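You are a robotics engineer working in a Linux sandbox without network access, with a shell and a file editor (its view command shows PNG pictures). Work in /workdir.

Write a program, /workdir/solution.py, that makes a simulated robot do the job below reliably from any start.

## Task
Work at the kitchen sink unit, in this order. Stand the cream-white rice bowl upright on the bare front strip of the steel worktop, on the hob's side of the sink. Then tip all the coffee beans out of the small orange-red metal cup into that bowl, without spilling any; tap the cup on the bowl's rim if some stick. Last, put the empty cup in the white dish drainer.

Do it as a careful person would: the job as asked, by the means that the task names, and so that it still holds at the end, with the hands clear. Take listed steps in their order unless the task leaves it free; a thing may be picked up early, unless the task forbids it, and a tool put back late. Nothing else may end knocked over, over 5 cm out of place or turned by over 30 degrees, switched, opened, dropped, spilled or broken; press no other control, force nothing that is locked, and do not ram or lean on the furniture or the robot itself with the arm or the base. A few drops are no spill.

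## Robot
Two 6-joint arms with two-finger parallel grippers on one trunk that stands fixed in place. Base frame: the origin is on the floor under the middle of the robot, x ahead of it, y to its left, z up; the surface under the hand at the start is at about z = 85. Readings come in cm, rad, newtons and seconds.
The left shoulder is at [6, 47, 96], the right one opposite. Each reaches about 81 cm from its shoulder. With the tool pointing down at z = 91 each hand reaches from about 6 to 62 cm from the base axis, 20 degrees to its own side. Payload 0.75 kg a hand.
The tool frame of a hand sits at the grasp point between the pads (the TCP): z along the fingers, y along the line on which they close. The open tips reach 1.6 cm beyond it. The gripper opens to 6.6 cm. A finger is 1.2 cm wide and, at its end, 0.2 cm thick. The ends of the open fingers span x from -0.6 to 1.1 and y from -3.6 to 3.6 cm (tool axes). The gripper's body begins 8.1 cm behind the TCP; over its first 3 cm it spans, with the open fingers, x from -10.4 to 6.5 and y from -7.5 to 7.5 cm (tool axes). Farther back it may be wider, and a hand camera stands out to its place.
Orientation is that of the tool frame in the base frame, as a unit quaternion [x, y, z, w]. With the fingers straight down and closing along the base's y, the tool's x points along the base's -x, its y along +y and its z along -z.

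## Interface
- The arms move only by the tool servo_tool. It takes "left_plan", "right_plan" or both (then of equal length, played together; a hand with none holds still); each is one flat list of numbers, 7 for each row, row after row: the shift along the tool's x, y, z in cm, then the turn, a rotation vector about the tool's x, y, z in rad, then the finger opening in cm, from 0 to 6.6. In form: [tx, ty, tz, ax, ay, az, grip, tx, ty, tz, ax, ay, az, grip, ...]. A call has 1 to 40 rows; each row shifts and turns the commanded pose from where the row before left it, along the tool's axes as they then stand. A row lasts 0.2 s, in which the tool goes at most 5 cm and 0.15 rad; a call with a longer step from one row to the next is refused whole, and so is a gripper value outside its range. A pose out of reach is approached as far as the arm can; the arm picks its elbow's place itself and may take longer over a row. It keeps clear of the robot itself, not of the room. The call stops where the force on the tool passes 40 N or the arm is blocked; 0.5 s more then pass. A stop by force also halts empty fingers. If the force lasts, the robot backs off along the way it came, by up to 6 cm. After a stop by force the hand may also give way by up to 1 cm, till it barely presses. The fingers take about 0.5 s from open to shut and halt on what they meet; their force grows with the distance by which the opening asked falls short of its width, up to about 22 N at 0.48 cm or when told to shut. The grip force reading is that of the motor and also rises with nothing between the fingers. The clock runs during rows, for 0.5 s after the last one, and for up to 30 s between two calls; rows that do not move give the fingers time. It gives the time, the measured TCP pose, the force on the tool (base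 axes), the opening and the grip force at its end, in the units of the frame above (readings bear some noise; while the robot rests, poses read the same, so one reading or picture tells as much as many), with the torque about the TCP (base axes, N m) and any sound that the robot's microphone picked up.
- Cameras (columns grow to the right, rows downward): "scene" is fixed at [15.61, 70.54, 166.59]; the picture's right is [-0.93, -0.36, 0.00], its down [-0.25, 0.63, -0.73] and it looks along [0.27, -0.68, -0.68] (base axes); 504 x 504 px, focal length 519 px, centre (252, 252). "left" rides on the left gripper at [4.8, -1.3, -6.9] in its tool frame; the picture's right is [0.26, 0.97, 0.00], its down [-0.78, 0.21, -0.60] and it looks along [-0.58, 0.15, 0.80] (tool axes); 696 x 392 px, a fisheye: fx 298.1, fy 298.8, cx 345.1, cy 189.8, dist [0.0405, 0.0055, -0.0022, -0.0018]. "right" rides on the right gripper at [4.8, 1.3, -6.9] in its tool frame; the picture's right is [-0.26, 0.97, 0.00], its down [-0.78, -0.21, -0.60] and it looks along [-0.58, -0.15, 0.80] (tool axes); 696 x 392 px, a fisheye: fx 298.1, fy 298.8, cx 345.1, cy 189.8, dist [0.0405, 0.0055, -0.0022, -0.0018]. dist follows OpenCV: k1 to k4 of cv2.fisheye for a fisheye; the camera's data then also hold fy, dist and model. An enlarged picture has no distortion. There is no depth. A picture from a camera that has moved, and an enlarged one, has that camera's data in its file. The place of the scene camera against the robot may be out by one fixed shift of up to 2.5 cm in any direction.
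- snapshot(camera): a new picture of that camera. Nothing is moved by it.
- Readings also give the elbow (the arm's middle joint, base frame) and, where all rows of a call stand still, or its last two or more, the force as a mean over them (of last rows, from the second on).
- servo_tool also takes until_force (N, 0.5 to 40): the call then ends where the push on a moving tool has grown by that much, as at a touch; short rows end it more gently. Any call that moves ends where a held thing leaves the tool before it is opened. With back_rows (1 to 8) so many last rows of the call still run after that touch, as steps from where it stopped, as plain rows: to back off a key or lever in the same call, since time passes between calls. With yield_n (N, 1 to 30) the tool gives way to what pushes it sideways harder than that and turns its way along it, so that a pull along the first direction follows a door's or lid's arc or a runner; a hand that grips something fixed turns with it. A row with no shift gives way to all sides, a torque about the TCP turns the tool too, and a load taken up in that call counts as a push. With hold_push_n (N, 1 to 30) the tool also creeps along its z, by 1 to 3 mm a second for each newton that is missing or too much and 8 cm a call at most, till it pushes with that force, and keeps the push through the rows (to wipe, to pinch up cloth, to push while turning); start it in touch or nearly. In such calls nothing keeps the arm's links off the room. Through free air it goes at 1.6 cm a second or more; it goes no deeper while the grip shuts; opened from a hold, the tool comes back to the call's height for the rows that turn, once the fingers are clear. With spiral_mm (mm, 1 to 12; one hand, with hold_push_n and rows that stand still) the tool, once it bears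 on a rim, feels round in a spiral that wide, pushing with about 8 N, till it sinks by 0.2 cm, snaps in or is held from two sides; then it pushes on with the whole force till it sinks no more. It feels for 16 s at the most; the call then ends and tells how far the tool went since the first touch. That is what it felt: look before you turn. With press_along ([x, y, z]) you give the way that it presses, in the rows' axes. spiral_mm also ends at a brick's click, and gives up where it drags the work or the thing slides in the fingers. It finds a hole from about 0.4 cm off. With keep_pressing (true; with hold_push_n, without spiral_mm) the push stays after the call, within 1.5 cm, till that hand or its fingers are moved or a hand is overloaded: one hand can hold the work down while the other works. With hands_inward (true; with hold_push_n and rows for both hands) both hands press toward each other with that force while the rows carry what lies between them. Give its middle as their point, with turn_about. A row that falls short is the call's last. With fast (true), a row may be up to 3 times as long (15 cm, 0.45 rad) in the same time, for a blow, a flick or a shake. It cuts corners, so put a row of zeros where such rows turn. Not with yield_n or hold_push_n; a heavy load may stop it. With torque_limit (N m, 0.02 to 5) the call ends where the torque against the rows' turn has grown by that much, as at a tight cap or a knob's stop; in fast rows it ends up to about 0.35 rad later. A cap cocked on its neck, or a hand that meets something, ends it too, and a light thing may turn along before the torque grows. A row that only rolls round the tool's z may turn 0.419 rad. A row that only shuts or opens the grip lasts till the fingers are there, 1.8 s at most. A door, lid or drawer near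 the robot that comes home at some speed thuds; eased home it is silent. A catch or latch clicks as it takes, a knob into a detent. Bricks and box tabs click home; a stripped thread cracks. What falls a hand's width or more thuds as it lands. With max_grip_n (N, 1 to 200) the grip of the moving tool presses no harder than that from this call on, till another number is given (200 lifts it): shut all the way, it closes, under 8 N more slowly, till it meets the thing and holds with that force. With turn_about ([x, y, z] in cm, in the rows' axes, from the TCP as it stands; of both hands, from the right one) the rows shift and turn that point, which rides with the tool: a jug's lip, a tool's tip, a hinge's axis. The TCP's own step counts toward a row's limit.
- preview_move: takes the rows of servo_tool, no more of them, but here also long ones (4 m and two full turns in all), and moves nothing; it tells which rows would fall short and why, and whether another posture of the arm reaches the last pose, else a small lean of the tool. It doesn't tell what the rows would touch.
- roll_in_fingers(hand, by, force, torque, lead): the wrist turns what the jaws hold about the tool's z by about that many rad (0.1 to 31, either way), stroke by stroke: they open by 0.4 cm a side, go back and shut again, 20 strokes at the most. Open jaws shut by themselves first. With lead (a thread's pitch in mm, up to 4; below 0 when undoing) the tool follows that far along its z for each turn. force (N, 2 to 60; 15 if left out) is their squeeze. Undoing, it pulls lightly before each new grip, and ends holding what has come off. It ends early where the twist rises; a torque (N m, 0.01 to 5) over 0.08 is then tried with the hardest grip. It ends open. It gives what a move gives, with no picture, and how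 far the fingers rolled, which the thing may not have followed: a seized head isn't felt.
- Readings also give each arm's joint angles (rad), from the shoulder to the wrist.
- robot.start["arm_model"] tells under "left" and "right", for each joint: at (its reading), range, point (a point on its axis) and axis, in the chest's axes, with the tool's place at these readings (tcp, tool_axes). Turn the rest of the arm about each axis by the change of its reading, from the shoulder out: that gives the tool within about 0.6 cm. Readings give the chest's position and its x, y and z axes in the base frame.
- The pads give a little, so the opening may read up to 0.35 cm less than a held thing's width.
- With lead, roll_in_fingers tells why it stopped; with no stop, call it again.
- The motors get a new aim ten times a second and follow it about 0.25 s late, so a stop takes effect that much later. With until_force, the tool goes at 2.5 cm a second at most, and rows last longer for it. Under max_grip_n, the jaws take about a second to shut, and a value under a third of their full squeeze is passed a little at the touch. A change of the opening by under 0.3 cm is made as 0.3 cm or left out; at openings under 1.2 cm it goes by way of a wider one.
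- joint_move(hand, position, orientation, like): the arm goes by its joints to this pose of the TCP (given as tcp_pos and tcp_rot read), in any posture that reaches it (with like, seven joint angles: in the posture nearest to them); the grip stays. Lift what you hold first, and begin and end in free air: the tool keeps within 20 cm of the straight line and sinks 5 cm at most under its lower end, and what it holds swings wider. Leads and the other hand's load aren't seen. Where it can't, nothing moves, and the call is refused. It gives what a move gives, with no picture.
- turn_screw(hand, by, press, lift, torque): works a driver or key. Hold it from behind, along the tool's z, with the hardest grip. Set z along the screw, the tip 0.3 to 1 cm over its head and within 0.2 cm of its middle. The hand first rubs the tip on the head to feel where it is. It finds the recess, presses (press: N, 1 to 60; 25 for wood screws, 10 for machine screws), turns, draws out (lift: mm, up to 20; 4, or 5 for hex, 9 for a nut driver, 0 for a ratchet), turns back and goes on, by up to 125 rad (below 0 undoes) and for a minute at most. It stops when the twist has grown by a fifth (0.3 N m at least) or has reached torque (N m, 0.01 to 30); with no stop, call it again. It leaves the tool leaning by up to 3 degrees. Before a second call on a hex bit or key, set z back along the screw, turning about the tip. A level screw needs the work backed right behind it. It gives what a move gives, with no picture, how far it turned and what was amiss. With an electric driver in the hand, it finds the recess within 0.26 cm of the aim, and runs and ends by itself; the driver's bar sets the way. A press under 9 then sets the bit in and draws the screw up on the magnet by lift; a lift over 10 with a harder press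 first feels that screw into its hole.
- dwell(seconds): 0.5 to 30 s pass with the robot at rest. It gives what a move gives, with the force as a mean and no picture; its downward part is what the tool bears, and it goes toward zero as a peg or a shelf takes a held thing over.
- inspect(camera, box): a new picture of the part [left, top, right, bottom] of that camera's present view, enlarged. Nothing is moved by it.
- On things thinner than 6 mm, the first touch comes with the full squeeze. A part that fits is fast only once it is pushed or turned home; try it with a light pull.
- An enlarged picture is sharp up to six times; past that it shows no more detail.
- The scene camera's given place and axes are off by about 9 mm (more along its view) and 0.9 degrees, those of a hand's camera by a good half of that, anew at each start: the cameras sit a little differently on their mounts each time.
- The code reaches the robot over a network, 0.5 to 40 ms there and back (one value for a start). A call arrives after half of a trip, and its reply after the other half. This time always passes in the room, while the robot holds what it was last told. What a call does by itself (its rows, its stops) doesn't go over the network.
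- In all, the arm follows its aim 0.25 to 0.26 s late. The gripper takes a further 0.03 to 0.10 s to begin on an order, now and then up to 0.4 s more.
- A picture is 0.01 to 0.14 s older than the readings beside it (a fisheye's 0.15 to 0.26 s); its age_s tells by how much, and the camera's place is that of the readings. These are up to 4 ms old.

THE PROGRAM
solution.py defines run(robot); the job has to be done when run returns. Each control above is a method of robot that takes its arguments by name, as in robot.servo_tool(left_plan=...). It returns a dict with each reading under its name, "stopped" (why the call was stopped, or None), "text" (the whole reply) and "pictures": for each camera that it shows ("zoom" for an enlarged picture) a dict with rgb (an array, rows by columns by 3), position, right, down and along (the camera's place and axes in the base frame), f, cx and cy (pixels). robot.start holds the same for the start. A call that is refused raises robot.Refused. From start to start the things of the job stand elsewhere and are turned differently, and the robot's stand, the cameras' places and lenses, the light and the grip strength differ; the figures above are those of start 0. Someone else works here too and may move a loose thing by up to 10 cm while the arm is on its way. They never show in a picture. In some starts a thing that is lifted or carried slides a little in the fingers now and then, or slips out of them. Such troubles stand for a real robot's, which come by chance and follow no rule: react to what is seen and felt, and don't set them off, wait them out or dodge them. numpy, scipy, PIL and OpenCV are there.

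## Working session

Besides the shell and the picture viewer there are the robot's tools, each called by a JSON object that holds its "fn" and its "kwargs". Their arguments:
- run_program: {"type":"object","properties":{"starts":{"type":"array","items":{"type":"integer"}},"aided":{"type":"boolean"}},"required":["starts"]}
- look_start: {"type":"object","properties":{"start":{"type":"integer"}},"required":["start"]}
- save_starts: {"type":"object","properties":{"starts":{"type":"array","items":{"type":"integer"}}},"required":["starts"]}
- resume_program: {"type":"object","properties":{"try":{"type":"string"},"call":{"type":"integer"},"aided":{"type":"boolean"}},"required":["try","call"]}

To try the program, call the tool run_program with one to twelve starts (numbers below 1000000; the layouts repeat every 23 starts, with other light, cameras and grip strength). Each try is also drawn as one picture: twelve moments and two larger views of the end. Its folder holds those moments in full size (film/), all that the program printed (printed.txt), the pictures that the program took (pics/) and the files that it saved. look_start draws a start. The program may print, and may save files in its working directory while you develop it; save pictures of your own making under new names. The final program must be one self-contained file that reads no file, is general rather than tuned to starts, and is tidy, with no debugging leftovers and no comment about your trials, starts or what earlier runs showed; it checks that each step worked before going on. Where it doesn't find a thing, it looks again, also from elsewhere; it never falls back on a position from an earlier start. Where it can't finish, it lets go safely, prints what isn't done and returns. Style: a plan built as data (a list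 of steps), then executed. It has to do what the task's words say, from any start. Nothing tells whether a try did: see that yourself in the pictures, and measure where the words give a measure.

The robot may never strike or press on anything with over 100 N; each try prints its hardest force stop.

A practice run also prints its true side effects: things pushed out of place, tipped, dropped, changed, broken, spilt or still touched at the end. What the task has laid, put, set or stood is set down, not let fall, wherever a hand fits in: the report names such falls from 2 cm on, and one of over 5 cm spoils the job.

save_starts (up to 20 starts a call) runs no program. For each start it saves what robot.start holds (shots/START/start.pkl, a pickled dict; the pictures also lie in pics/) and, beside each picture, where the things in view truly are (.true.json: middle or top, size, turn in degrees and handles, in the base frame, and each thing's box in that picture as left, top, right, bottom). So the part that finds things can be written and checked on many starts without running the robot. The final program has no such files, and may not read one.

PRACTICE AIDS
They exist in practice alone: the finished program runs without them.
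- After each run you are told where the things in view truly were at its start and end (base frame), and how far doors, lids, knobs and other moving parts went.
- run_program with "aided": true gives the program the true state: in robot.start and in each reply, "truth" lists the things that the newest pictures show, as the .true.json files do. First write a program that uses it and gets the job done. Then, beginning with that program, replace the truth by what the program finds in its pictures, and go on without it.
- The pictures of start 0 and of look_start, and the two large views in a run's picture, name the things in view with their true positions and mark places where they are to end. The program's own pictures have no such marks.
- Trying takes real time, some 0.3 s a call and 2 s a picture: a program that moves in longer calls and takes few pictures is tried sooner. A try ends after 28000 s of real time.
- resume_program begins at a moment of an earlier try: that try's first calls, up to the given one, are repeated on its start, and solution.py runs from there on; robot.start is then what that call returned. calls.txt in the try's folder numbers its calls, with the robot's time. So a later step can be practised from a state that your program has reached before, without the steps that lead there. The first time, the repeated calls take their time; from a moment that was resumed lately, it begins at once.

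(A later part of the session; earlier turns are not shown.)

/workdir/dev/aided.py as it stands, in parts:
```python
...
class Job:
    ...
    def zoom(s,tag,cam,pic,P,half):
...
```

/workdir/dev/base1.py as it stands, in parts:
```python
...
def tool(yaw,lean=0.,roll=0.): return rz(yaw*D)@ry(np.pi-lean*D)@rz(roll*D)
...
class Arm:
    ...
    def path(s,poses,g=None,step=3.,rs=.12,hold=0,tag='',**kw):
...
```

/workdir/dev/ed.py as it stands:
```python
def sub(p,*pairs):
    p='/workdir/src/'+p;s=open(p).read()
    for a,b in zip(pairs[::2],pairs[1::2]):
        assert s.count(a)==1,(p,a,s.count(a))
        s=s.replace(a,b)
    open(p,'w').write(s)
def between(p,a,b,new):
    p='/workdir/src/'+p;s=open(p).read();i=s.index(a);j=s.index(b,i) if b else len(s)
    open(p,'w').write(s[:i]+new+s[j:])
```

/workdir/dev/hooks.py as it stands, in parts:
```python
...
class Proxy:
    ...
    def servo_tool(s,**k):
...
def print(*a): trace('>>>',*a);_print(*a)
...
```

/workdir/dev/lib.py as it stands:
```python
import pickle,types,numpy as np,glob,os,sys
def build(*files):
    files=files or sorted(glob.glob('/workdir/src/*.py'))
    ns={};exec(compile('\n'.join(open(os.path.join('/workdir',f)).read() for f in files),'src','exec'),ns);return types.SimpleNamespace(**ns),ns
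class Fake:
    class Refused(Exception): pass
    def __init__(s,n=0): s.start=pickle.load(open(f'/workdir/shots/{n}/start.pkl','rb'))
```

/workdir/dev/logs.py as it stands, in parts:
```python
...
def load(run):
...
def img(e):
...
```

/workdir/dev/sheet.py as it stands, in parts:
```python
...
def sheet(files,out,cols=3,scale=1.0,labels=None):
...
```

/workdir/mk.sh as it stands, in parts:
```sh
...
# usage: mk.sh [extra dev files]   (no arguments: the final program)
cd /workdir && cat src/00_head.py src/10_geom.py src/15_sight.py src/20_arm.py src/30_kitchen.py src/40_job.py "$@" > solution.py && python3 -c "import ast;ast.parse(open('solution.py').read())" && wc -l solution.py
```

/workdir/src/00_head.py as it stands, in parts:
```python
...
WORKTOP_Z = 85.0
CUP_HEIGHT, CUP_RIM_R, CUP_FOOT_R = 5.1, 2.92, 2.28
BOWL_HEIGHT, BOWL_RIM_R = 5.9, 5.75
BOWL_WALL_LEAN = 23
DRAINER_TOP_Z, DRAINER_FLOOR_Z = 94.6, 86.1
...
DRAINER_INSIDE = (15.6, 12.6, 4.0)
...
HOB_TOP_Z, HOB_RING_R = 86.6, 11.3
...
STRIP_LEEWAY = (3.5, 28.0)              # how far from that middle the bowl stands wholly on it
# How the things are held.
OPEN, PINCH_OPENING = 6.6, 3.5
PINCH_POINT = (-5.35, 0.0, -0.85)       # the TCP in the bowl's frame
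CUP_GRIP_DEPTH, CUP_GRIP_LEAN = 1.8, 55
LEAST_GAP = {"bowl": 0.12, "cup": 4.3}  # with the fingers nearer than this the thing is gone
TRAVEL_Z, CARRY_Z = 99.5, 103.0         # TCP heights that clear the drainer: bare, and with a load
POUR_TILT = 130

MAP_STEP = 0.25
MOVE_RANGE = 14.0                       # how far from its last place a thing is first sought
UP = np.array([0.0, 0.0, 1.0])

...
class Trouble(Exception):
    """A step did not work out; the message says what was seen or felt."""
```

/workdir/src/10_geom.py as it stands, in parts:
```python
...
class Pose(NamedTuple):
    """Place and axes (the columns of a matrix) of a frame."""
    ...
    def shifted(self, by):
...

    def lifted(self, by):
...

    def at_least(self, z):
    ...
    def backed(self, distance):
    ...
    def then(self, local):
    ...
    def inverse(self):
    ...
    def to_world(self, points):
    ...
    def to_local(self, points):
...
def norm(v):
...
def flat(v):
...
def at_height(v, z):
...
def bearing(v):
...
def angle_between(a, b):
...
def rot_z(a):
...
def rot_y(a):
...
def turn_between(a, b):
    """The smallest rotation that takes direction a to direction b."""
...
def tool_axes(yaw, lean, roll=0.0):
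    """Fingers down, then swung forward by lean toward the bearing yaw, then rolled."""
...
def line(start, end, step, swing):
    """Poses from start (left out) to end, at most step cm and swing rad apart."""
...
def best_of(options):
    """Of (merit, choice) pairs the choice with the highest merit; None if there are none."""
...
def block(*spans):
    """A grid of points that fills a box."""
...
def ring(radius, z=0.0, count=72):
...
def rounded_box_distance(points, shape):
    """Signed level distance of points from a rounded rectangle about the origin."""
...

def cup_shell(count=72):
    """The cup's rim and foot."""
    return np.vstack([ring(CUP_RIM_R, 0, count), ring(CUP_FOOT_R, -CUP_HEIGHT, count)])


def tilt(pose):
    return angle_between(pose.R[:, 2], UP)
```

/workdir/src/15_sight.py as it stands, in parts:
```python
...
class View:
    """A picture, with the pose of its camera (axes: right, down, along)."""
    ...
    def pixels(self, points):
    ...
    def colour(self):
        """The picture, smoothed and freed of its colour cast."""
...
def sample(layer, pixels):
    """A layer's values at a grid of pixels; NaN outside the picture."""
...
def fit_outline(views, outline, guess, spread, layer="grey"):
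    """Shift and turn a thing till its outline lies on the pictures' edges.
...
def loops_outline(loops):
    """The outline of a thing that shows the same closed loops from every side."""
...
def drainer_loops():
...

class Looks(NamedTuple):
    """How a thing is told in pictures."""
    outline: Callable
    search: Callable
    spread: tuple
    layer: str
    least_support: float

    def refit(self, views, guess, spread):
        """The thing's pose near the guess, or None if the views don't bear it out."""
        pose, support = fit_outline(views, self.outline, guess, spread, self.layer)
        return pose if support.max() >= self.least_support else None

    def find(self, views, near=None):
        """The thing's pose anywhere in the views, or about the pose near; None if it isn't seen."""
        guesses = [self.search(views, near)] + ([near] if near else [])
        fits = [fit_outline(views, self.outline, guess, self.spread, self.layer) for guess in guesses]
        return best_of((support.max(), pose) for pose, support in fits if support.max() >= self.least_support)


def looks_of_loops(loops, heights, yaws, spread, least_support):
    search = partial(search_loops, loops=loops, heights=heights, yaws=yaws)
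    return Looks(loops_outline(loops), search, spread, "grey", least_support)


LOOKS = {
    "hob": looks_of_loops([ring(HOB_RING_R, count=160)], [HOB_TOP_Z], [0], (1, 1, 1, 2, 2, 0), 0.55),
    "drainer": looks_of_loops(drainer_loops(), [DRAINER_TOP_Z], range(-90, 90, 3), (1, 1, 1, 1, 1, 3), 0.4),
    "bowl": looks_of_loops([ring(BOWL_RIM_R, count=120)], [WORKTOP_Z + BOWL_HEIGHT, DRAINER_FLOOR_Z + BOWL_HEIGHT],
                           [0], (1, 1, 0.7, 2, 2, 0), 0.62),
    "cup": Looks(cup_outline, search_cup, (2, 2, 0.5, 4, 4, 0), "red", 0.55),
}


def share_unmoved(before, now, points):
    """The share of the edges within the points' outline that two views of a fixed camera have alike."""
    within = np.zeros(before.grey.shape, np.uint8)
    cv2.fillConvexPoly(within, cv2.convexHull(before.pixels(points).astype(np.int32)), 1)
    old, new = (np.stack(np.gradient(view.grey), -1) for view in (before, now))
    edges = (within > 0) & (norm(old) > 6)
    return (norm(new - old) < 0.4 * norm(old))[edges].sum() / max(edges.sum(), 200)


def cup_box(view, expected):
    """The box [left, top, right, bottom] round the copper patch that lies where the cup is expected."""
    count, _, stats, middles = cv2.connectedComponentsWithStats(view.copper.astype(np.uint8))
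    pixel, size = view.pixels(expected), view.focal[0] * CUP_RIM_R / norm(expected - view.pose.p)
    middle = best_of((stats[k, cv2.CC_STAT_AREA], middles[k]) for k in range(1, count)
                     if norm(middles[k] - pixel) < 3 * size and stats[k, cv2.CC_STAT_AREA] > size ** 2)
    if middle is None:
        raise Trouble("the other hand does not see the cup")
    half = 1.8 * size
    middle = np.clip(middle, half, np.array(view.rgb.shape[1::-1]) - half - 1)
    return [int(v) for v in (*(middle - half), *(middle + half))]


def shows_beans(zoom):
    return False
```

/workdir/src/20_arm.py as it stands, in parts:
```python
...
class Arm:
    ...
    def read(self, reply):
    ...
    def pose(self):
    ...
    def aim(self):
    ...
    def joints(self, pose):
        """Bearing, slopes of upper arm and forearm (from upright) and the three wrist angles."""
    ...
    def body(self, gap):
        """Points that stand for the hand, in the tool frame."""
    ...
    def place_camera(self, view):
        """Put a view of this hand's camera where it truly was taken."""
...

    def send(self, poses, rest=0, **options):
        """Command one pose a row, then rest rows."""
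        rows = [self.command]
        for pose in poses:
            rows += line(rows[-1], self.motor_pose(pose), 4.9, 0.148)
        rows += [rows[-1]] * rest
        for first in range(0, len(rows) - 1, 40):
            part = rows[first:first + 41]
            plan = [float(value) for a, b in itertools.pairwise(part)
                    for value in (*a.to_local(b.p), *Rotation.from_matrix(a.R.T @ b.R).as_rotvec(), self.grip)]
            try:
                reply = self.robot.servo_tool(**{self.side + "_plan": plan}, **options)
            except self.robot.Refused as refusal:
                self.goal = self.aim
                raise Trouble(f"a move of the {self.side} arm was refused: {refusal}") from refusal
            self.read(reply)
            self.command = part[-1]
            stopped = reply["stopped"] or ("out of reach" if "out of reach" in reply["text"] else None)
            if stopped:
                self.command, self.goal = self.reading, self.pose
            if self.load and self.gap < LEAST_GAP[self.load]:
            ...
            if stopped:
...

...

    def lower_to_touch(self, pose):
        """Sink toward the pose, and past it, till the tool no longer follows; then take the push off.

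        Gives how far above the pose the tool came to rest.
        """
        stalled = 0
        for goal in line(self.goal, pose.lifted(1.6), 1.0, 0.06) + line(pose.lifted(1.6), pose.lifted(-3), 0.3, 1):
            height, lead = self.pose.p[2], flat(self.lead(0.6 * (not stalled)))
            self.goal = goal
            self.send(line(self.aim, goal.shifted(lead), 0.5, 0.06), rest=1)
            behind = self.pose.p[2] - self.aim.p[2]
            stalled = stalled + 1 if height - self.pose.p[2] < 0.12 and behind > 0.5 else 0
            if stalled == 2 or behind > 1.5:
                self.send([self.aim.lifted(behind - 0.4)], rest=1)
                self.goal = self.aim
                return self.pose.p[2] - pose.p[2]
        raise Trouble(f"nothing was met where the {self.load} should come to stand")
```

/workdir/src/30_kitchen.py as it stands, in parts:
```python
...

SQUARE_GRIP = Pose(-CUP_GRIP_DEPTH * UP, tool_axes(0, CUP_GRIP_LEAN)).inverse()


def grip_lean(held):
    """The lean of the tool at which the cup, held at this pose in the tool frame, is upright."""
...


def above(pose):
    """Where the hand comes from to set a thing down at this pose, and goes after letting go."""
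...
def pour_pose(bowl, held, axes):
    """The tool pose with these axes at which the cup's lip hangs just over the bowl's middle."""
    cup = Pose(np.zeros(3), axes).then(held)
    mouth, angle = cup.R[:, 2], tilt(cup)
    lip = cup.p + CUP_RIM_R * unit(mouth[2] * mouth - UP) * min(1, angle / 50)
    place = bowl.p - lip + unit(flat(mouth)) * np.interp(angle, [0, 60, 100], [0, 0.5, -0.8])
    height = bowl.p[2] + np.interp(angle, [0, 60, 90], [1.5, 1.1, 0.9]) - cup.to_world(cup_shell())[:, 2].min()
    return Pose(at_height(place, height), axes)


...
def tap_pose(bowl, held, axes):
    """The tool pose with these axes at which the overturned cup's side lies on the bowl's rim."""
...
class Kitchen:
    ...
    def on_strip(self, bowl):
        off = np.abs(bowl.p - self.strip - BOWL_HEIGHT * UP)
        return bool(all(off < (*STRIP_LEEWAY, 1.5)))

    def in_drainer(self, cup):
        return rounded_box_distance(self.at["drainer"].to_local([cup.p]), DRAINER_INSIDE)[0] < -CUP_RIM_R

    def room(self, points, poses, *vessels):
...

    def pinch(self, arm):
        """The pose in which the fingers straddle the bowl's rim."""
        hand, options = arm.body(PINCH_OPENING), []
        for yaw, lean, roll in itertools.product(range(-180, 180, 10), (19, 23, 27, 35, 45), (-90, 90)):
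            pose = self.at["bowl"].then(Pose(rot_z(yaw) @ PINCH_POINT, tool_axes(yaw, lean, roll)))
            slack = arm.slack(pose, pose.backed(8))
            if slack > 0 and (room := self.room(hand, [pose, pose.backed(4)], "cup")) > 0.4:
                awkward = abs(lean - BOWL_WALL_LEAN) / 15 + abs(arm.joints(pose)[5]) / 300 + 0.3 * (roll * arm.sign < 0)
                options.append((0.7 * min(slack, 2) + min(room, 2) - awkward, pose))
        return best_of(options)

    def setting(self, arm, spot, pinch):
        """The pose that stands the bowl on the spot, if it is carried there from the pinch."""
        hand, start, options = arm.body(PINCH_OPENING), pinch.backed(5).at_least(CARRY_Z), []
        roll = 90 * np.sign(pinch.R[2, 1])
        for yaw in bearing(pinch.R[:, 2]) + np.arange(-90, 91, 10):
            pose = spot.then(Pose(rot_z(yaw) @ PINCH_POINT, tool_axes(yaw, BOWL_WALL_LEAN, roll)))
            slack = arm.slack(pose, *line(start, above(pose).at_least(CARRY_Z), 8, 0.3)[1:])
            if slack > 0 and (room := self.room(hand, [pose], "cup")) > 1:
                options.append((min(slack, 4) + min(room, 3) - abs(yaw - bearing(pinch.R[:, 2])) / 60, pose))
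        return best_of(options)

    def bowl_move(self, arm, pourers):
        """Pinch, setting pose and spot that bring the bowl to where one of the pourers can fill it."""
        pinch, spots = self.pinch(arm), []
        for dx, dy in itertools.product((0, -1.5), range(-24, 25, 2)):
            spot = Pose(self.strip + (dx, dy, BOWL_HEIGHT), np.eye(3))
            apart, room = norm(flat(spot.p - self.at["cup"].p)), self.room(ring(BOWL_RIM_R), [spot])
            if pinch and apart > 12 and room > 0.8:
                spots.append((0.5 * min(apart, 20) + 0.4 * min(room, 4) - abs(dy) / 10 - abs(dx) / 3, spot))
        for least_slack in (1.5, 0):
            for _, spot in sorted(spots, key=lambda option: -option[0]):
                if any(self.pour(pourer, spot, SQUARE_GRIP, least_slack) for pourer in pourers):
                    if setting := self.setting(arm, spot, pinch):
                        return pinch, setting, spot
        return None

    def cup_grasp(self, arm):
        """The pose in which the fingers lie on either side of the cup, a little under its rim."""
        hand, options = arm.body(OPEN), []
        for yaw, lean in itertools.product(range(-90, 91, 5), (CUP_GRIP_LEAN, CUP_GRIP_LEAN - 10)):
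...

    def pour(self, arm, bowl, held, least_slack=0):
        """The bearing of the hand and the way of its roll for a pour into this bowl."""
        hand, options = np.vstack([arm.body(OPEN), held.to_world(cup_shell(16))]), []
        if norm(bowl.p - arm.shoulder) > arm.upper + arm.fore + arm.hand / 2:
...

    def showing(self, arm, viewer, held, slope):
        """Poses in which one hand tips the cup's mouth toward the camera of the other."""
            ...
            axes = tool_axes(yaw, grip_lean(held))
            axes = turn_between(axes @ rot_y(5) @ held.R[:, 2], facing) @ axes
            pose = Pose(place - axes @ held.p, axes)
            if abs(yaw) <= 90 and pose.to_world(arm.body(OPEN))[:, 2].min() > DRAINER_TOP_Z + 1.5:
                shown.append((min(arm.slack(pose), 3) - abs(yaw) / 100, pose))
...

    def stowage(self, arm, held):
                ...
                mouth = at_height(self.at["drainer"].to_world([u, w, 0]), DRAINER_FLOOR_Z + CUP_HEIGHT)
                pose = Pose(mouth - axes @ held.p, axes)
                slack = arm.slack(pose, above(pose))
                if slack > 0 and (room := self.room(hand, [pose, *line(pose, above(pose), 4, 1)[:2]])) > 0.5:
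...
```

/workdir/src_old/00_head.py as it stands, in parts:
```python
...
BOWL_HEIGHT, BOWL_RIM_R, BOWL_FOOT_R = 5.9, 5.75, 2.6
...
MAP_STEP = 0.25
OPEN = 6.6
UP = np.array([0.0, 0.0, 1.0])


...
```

```bash
cd /workdir && rm -rf src_v2 && cp -r src src_v2 && cat > dev/e1.py <<'EOF'
from ed import *
between('15_sight.py','def shows_beans',None,'''def beans_in_mouth(zoom):
    """Whether an enlarged picture of the cup's mouth shows dull patches on the copper inside it."""
    cm = len(zoom.rgb) / (2 * ZOOM_MARGIN * CUP_RIM_R)
    inside = ndimage.distance_transform_edt(zoom.copper) > 0.35 * cm
    if inside.sum() < 10 * cm ** 2:
        raise Trouble("the other hand cannot see into the cup")
    red, bright = (cv2.GaussianBlur(layer, (0, 0), 0.05 * cm) for layer in (zoom.red, zoom.colour[..., 0]))
    dull = (red < 0.2 * ndimage.maximum_filter(red, int(0.6 * cm))) & (red < 0.55 * bright)
    return (dull & inside).sum() > 0.05 * cm ** 2


def beans_in_bowl(view, bowl):
    """Whether a picture from above shows a dark heap on the bowl's floor."""
    floor = bowl.to_world([ring(radius, 1.2 - BOWL_HEIGHT) for radius in np.linspace(0.3, 2.5, 8)])
    return (sample(view.grey, view.pixels(floor)) < 50).mean() > 0.15
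''')
sub('15_sight.py','half = 1.8 * size','half = ZOOM_MARGIN * size')
sub('00_head.py','UP = np.array','ZOOM_MARGIN = 1.8                       # width of an enlarged picture of the cup, in widths of the cup\nUP = np.array')
EOF
(cd dev && python3 e1.py) && cat > dev/b3.py <<'EOF'
import sys,time;sys.path.insert(0,'dev')
from logs import *
from lib import *
S,ns=build()
np.set_printoptions(precision=2,suppress=True,linewidth=200)
def view(e):
    img(e);v=S.View(e['pic']);a=S.Arm(Fake(),e['cam']);d=e['arms'][e['cam']]
    a.offsets=d['offsets'];a.mount=S.Pose(*d['mount']);a.told_mount=S.Pose(*d['told'])
    v.joints=a.joints(v.pose.then(a.told_mount.inverse()));return a.place_camera(v)
if __name__=='__main__':
    print([int(S.beans_in_mouth(S.View(p))) for n,p in pickle.load(open('/tmp/zooms.pkl','rb'))])
    L=load('runs/015_start13');V=[view(e) for e in L[28:32]];print([e['tag'] for e in L[28:33]])
    looks=S.LOOKS['bowl'];near=S.Pose(*L[28]['at']['bowl'])
    for n in (1,2,3):
        views=V[:n];mid=looks.search(views,near);print('mid',mid.p);t=time.time();res=[]
        for yaw in range(0,360,45):
          for tl in (25,47):
            g=S.Pose(S.at_height(mid.p,91),S.rot_z(yaw)@S.rot_y(tl))
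            p,s=S.fit_outline(views,looks.outline,g,(2,2,1,12,12,0));res.append((s.mean(),yaw,tl,p.p,round(S.tilt(p)),round(S.bearing(p.R[:,2])),s))
        for r in sorted(res,key=lambda r:-r[0])[:5]: print(n,*r)
        print(time.time()-t)
    from sheet import sheet
    sheet([v.rgb for v in V],'/tmp/s.png',2,0.8,['']*4)
EOF
python3 dev/b3.py
```

```text
[0, 0, 0, 0, 0, 0, 0, 0, 0, 0, 0, 1, 1, 1, 0, 0, 1, 1, 1, 1, 0, 1, 1, 1, 1, 0]
['take_bowl/locate', 'take_bowl/locate', 'take_bowl/locate', 'take_bowl/locate', 'take_bowl/locate/find_all/scene']
mid [33.    0.25 92.  ]
1 0.7833333333333333 180 47 [33.23 -0.02 90.88] 47 171 [0.78]
1 0.6083333333333333 0 47 [34.32 -0.26 90.63] 40 -21 [0.61]
1 0.475 45 47 [32.69 -0.19 90.89] 43 34 [0.47]
1 0.4583333333333333 0 25 [33.45 -0.39 91.66] 17 -39 [0.46]
1 0.4583333333333333 45 25 [33.46 -0.23 91.84] 16 -33 [0.46]
0.7056021690368652
mid [33.    0.25 92.  ]
2 0.85 180 25 [33.21 -0.03 90.92] 48 171 [0.79 0.91]
2 0.8458333333333334 135 47 [33.22 -0.03 90.91] 47 171 [0.8  0.89]
2 0.8458333333333334 225 47 [33.22 -0.03 90.92] 47 171 [0.8  0.89]
2 0.825 180 47 [33.22 -0.03 90.92] 48 171 [0.78 0.88]
2 0.5416666666666666 270 25 [33.32  0.17 91.72] 12 129 [0.37 0.72]
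0.9602582454681396
mid [33.    0.25 92.  ]
3 0.8972222222222223 135 47 [33.25 -0.03 90.89] 47 171 [0.8  0.9  0.99]
3 0.8972222222222221 225 47 [33.24 -0.03 90.9 ] 47 171 [0.79 0.91 0.99]
3 0.8805555555555555 180 25 [33.25 -0.03 90.89] 47 171 [0.78 0.88 0.97]
3 0.8722222222222221 180 47 [33.25 -0.03 90.9 ] 47 171 [0.79 0.88 0.95]
3 0.49722222222222223 225 25 [33.21  0.15 91.87] 12 128 [0.33 0.68 0.49]
1.2762703895568848
```

View /tmp/s.png

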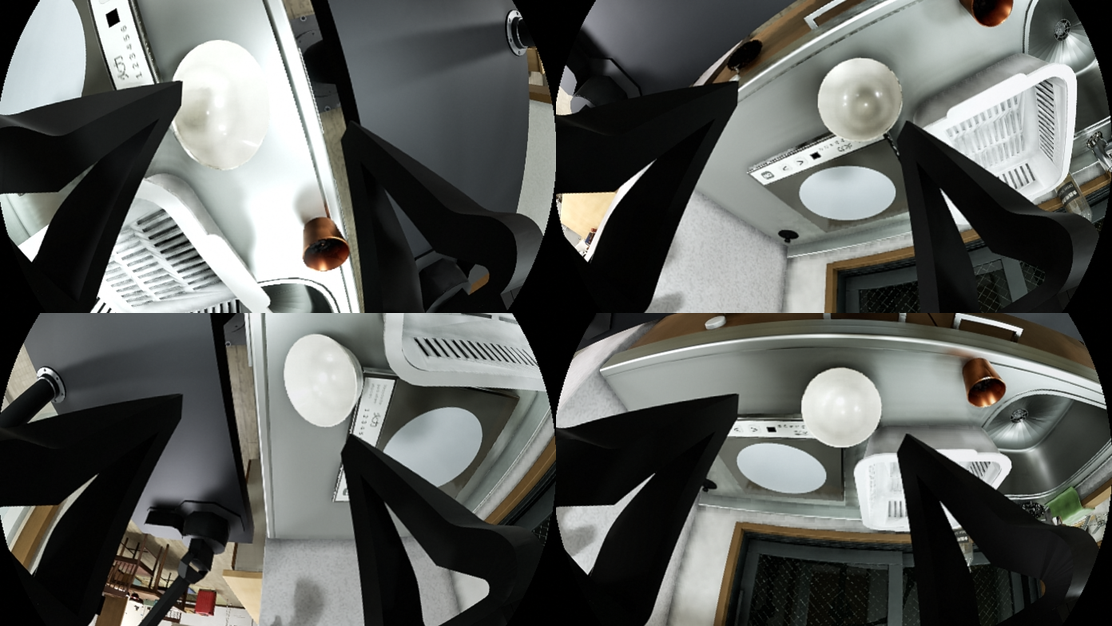

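```bash
cd /workdir && cat > dev/e2.py <<'EOF'
from ed import *
# ---- head
sub('00_head.py',
'BOWL_HEIGHT, BOWL_RIM_R = 5.9, 5.75\n','BOWL_HEIGHT, BOWL_RIM_R, BOWL_FOOT_R = 5.9, 5.75, 2.3\n',
'OPEN, PINCH_OPENING = 6.6, 3.5\n','OPEN = 6.6\nOPENING = {"bowl": 3.5, "cup": OPEN}    # of the fingers, as they come to a thing and leave it\n',
'LEAST_GAP = {"bowl": 0.12, "cup": 4.3}  #','LEAST_GAP = {"bowl": 0.12, "cup": 3.0}  #',
'POUR_TILT = 130\n','POUR_TILT = 130\nUPRIGHT_TILT = 10                       # the most that a thing may seem to lean and count as upright\n')
# ---- geometry
between('10_geom.py','def cup_shell',None,'''def tilt(pose):
    return angle_between(pose.R[:, 2], UP)


def lowest(pose, points):
    return pose.to_world(points)[:, 2].min()


FINGERTIPS = block((-0.6, 0.6), (-2.7, 2.7), (1.6, 1.6))
SHELLS = {
    "bowl": np.vstack([ring(BOWL_RIM_R, 0, 24), ring(4.2, -3.7, 24), ring(BOWL_FOOT_R, -BOWL_HEIGHT, 24)]),
    "cup": np.vstack([ring(CUP_RIM_R, 0, 24), ring(CUP_FOOT_R, -CUP_HEIGHT, 24)]),
}


''')
# ---- sight
between('15_sight.py','class Looks','def share_unmoved','''class Looks(NamedTuple):
    """How a thing is told in pictures."""
    outline: Callable
    search: Callable
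    spread: tuple
    layer: str
    least_support: float
    toppled: Pose = None    # how it lies on its side, about the point of the floor under its middle

    def fit(self, views, guesses, spread):
        """The support and the pose of the best fit from these guesses; (0, None) if none is borne out."""
        fits = [fit_outline(views, self.outline, guess, spread, self.layer) for guess in guesses]
        return max(((np.sort(support)[-3:].mean(), pose) for pose, support in fits
                    if support.max() >= self.least_support), key=lambda fit: fit[0], default=(0, None))

    def find(self, views, near=None):
        """The thing's pose anywhere in the views, or about the pose near; None if it isn't seen."""
        guess = self.search(views, near)
        support, pose = self.fit(views, [guess, near] if near else [guess], self.spread)
        if self.toppled and support < 0.8:
            guesses = [Pose(flat(guess.p), rot_z(yaw)).then(self.toppled) for yaw in range(0, 360, 30)]
            lying_support, lying = self.fit(views, guesses, (2, 2, 1, 12, 12, 0))
            if lying_support > max(support + 0.1, self.least_support):
                return lying
        return pose


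def looks_of_loops(loops, heights, yaws, spread, least_support, toppled=None):
    search = partial(search_loops, loops=loops, heights=heights, yaws=yaws)
    return Looks(loops_outline(loops), search, spread, "grey", least_support, toppled)


LOOKS = {
    "hob": looks_of_loops([ring(HOB_RING_R, count=160)], [HOB_TOP_Z], [0], (1, 1, 1, 2, 2, 0), 0.55),
    "drainer": looks_of_loops(drainer_loops(), [DRAINER_TOP_Z], range(-90, 90, 3), (1, 1, 1, 1, 1, 3), 0.4),
    "bowl": looks_of_loops([ring(BOWL_RIM_R, count=120)], np.add((WORKTOP_Z, DRAINER_FLOOR_Z), BOWL_HEIGHT), [0],
                           (1, 1, 0.7, 2, 2, 0), 0.62, Pose((WORKTOP_Z + BOWL_HEIGHT + 0.4) * UP, rot_y(45))),
    "cup": Looks(cup_outline, search_cup, (2, 2, 0.5, 4, 4, 0), "red", 0.55,
                 Pose(np.array([CUP_HEIGHT / 2, 0, WORKTOP_Z + CUP_RIM_R + 0.4]), rot_y(83))),
}


def bowl_in_fingers(view, tool, held):
    """The pose of the pinched bowl, which may have slid down the fingers and swung; None if unclear."""
    guesses = [tool.then(Pose(slide * UP, np.eye(3))).then(held).then(Pose(np.array(PINCH_POINT), rot_y(swing)))
               .then(Pose(-np.array(PINCH_POINT), np.eye(3))) for slide in (0, 1.2, 2.4) for swing in (0, 12, 24)]
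    return LOOKS["bowl"]._replace(least_support=0.3).fit([view], guesses, (1, 1, 1, 8, 8, 0))[1]


def cup_in_fingers(view, tool, held):
    """The pose of the gripped cup, which may have slid and swung between the pads; None if unclear."""
    return LOOKS["cup"].fit([view], [tool.then(held)], (2, 0.4, 2, 4, 10, 0))[1]


''')
# ---- arm
sub('20_arm.py','def send(self, poses, rest=0, **options):','def send(self, poses, rest=0):',
'servo_tool(**{self.side + "_plan": plan}, **options)','servo_tool(**{self.side + "_plan": plan})')
between('20_arm.py','    def lower_to_touch',None,'''    def lower_to_touch(self, pose):
        """Sink to the pose, and a little past it, till the tool no longer follows; then take the push off.

        Gives how far above the pose the tool came to rest.
        """
        stalled, near = 0, pose.lifted(1.6)
        for goal in line(self.goal, near, 1.0, 0.06) + line(near, pose.lifted(-3), 0.3, 1):
            height, lead = self.pose.p[2], flat(self.lead(0.6 * (not stalled)))
            self.goal = goal
            self.send(line(self.aim, goal.shifted(lead), 0.5, 0.06), rest=1)
            behind = self.pose.p[2] - self.aim.p[2]
            stalled = stalled + 1 if height - self.pose.p[2] < 0.12 and behind > 0.5 else 0
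            if stalled == 2 or behind > 1.5 or self.pose.p[2] < pose.p[2] - 1:
                break
        self.send([self.aim.lifted(max(0.0, behind - 0.4))], rest=1)
        self.goal = self.aim
        return self.pose.p[2] - pose.p[2]
''')
# ---- kitchen
between('30_kitchen.py','SQUARE_GRIP =','def grip_lean','''def cup_grip(lean=CUP_GRIP_LEAN):
    """The tool's pose in the cup's frame."""
    return Pose(-CUP_GRIP_DEPTH * UP, tool_axes(0, lean))


def bowl_grip(roll, lean=BOWL_WALL_LEAN):
    """The tool's pose in the bowl's frame."""
    return Pose(np.array(PINCH_POINT), tool_axes(0, lean, roll))


SQUARE_GRIP = cup_grip().inverse()


def spun(pose, yaw):
    """The pose turned about its own z."""
    return Pose(pose.p, pose.R @ rot_z(yaw))


def holding(held, place, axes):
    """The tool pose with these axes at which the middle of the held vessel's mouth is at place."""
    return Pose(place - axes @ held.p, axes)


def levelled(held, pose):
    """The tool pose, turned just so far that the held vessel is upright."""
    return Pose(pose.p, turn_between(pose.then(held).R[:, 2], UP) @ pose.R)


''')
sub('30_kitchen.py',
'''    cup = Pose(np.zeros(3), axes).then(held)
    mouth, angle''','''    tool = Pose(np.zeros(3), axes)
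    cup = tool.then(held)
    mouth, angle''',
'''    height = bowl.p[2] + np.interp(angle, [0, 60, 90], [1.5, 1.1, 0.9]) - cup.to_world(cup_shell())[:, 2].min()
    return Pose(at_height(place, height), axes)
''','''    hang = min(lowest(cup, SHELLS["cup"]), lowest(tool, FINGERTIPS))
    return Pose(at_height(place, bowl.p[2] + np.interp(angle, [0, 60, 90], [1.5, 1.1, 0.9]) - hang), axes)
''',
'return bool(all(off < (*STRIP_LEEWAY, 1.5)))','return all(off < (*STRIP_LEEWAY, 1.5)) and tilt(bowl) < UPRIGHT_TILT',
'''    def in_drainer(self, cup):
        return rounded_box_distance(self.at["drainer"].to_local([cup.p]), DRAINER_INSIDE)[0] < -CUP_RIM_R
''','''    def in_drainer(self, place):
        return rounded_box_distance(self.at["drainer"].to_local([place]), DRAINER_INSIDE)[0] < -1

    def floor_under(self, place):
        return DRAINER_FLOOR_Z if self.in_drainer(place) else WORKTOP_Z
''')
between('30_kitchen.py','    def pinch','    def pour(self','''    def pinch(self, arm):
        """The pose in which the fingers straddle the bowl's rim, and the bowl's pose in the tool then."""
        hand, bowl, options = arm.body(OPENING["bowl"]), self.at["bowl"], []
        for yaw, lean, roll in itertools.product(range(-180, 180, 10), (19, 23, 27, 35, 45), (-90, 90)):
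            pose = spun(bowl, yaw).then(bowl_grip(roll, lean))
            slack = arm.slack(pose, pose.backed(8))
            if slack > 0 and lowest(pose, hand) > self.floor_under(bowl.p) + 2 and pose.R[2, 2] < -0.6:
                if (room := self.room(hand, [pose, pose.backed(4)], "cup")) > 0.4:
                    awkward = abs(lean - BOWL_WALL_LEAN) / 15 + abs(arm.joints(pose)[5]) / 300 + 0.3 * (roll * arm.sign < 0)
                    options.append((0.7 * min(slack, 2) + min(room, 2) - awkward, (pose, bowl_grip(roll).inverse())))
        return best_of(options)

    def setting(self, arm, spot, pinch, held):
        """The pose that stands the bowl on the spot, if it is carried there from the pinch."""
        hand, start, options = arm.body(OPENING["bowl"]), levelled(held, pinch.backed(5).at_least(CARRY_Z)), []
        for swing in range(-90, 91, 10):
            pose = holding(held, spot.p, rot_z(swing) @ start.R)
            slack = arm.slack(pose, *line(start, above(pose).at_least(CARRY_Z), 8, 0.3)[1:])
            if slack > 0 and (room := self.room(hand, [pose], "cup")) > 1:
                options.append((min(slack, 4) + min(room, 3) - abs(swing) / 60, pose))
        return best_of(options)

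    def bowl_move(self, arm, pourers):
        """Pinch, held pose and setting pose that bring the bowl to where one of the pourers can fill it."""
        pinch, spots = self.pinch(arm), []
        for dx, dy in itertools.product((0, -1.5), range(-24, 25, 2)):
            spot = Pose(self.strip + (dx, dy, BOWL_HEIGHT), np.eye(3))
            apart, room = norm(flat(spot.p - self.at["cup"].p)), self.room(ring(BOWL_RIM_R), [spot])
            if pinch and apart > 12 and room > 0.8:
                spots.append((0.5 * min(apart, 20) + 0.4 * min(room, 4) - abs(dy) / 10 - abs(dx) / 3, spot))
        for least_slack in (1.5, 0):
            for _, spot in sorted(spots, key=lambda option: -option[0]):
                if any(self.pour(pourer, spot, SQUARE_GRIP, least_slack) for pourer in pourers):
                    if setting := self.setting(arm, spot, *pinch):
                        return *pinch, setting
        return None

    def cup_grasp(self, arm):
        """The pose in which the fingers lie on either side of the cup, and the cup's pose in the tool then."""
        hand, cup, options = arm.body(OPEN), self.at["cup"], []
        for yaw, lean in itertools.product(range(-180, 180, 5), (CUP_GRIP_LEAN, CUP_GRIP_LEAN - 10)):
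            pose = spun(cup, yaw).then(cup_grip(lean))
            slack = arm.slack(pose, pose.backed(8), pose.at_least(TRAVEL_Z), pose.backed(8).at_least(TRAVEL_Z))
            if slack > 0 and lowest(pose, hand) > self.floor_under(cup.p) + 0.3:
                if (room := self.room(hand, [pose, pose.backed(4), pose.backed(8)], "bowl")) > 0.6:
                    awkward = abs(bearing(pose.R[:, 2])) / 60 + (CUP_GRIP_LEAN - lean) / 5 + 4 * abs(pose.R[2, 1])
                    options.append((min(slack, 3) + min(room, 3) - awkward, (pose, cup_grip(lean).inverse())))
        return best_of(options)

''')
s=open('/workdir/src/30_kitchen.py').read().replace('cup_shell(16)','SHELLS["cup"]');open('/workdir/src/30_kitchen.py','w').write(s)
sub('30_kitchen.py',
'''    def showing(''','''    def tap(self, arm, bowl, held, path):
        """Of the last poses of a pour, the one from which the cup can be knocked on the rim."""
        taps = [tap_pose(bowl, held, pose.R) for pose in path[-7:]]
        return best_of((min(room, 1.5) + k / 20, tap) for k, tap in enumerate(taps)
                       if (room := self.room(arm.body(arm.gap), [tap], "bowl")) > 0.5 and arm.slack(tap) > 0)

    def showing(''',
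'''            axes = turn_between(axes @ rot_y(5) @ held.R[:, 2], facing) @ axes
            pose = Pose(place - axes @ held.p, axes)
            if abs(yaw) <= 90 and pose.to_world(arm.body(OPEN))[:, 2].min() > DRAINER_TOP_Z + 1.5:''',
'''            pose = holding(held, place, turn_between(axes @ held.R[:, 2], facing) @ axes)
            if abs(yaw) <= 90 and lowest(pose, arm.body(OPEN)) > DRAINER_TOP_Z + 1.5:''',
'''                pose = Pose(mouth - axes @ held.p, axes)
''','''                pose = holding(held, mouth, axes)
''')
EOF
(cd dev && python3 e2.py) && grep -n "cup_shell\|PINCH_OPENING\|refit" src/*
```

```text
src/40_job.py:75:        if cup := LOOKS["cup"].refit([view], tool.then(self.held), (2, 0.4, 2, 4, 10, 0)):
src/40_job.py:109:            seen = LOOKS[name].refit([arm.look()], at[name], (0.6, 0.6, 0.6, 3, 3, 0))
src/40_job.py:139:            self.set_down(self.taken_at, OPEN if self.arm.load == "cup" else PINCH_OPENING, 4)
src/40_job.py:149:            arm.grip = max(arm.grip, PINCH_OPENING)
src/40_job.py:175:        self.pick_up("bowl", pinch, PINCH_OPENING)
src/40_job.py:182:        self.set_down(self.setting, PINCH_OPENING, 3.5)
```

```bash
cd /workdir && cat > dev/b4.py <<'EOF'
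from b3 import *
for r in sorted(glob.glob('runs/015*')+glob.glob('runs/014*')):
    L=load(r)
    for k,e in enumerate(L):
        c=T(e,'bean cup');b=T(e,'rice bowl')
        if e['tag'].endswith('check_grip') and c.get('tilt',0)>105:
            v=view(e);a=e['arms'][e['cam']];tool=v.pose.then(S.Pose(*a['mount']).inverse())
            cup=S.cup_in_fingers(v,tool,S.Pose(*e['held']));bowl=S.Pose(*e['at']['bowl'])
            mid=cup.p-cup.R[:,2]*2.55;true=np.array(c['centre'])-b['centre']-[0,0,2.9]
            p,s=S.fit_outline([v],S.LOOKS['bowl'].outline,bowl,(1,1,0.7,1,1,0))
            print(r,k,c['tilt'],'plain',mid-bowl.p-true,'refit',mid-p.p-true,s,round(S.tilt(p)))
EOF
cd dev && sed -i "s#'runs/#'/workdir/runs/#g" b4.py b3.py && python3 b4.py
```

```text
/workdir/runs/015_start2 58 128 plain [-0.02  0.27  0.31] refit [0.43 0.66 0.53] [0.48] 1
/workdir/runs/015_start20 58 129 plain [-1.71  0.36  0.39] refit [-1.9   0.99  0.5 ] [0.41] 0
/workdir/runs/015_start7 58 127 plain [-0.08  0.05  0.06] refit [0.15 0.12 0.05] [0.54] 0
```

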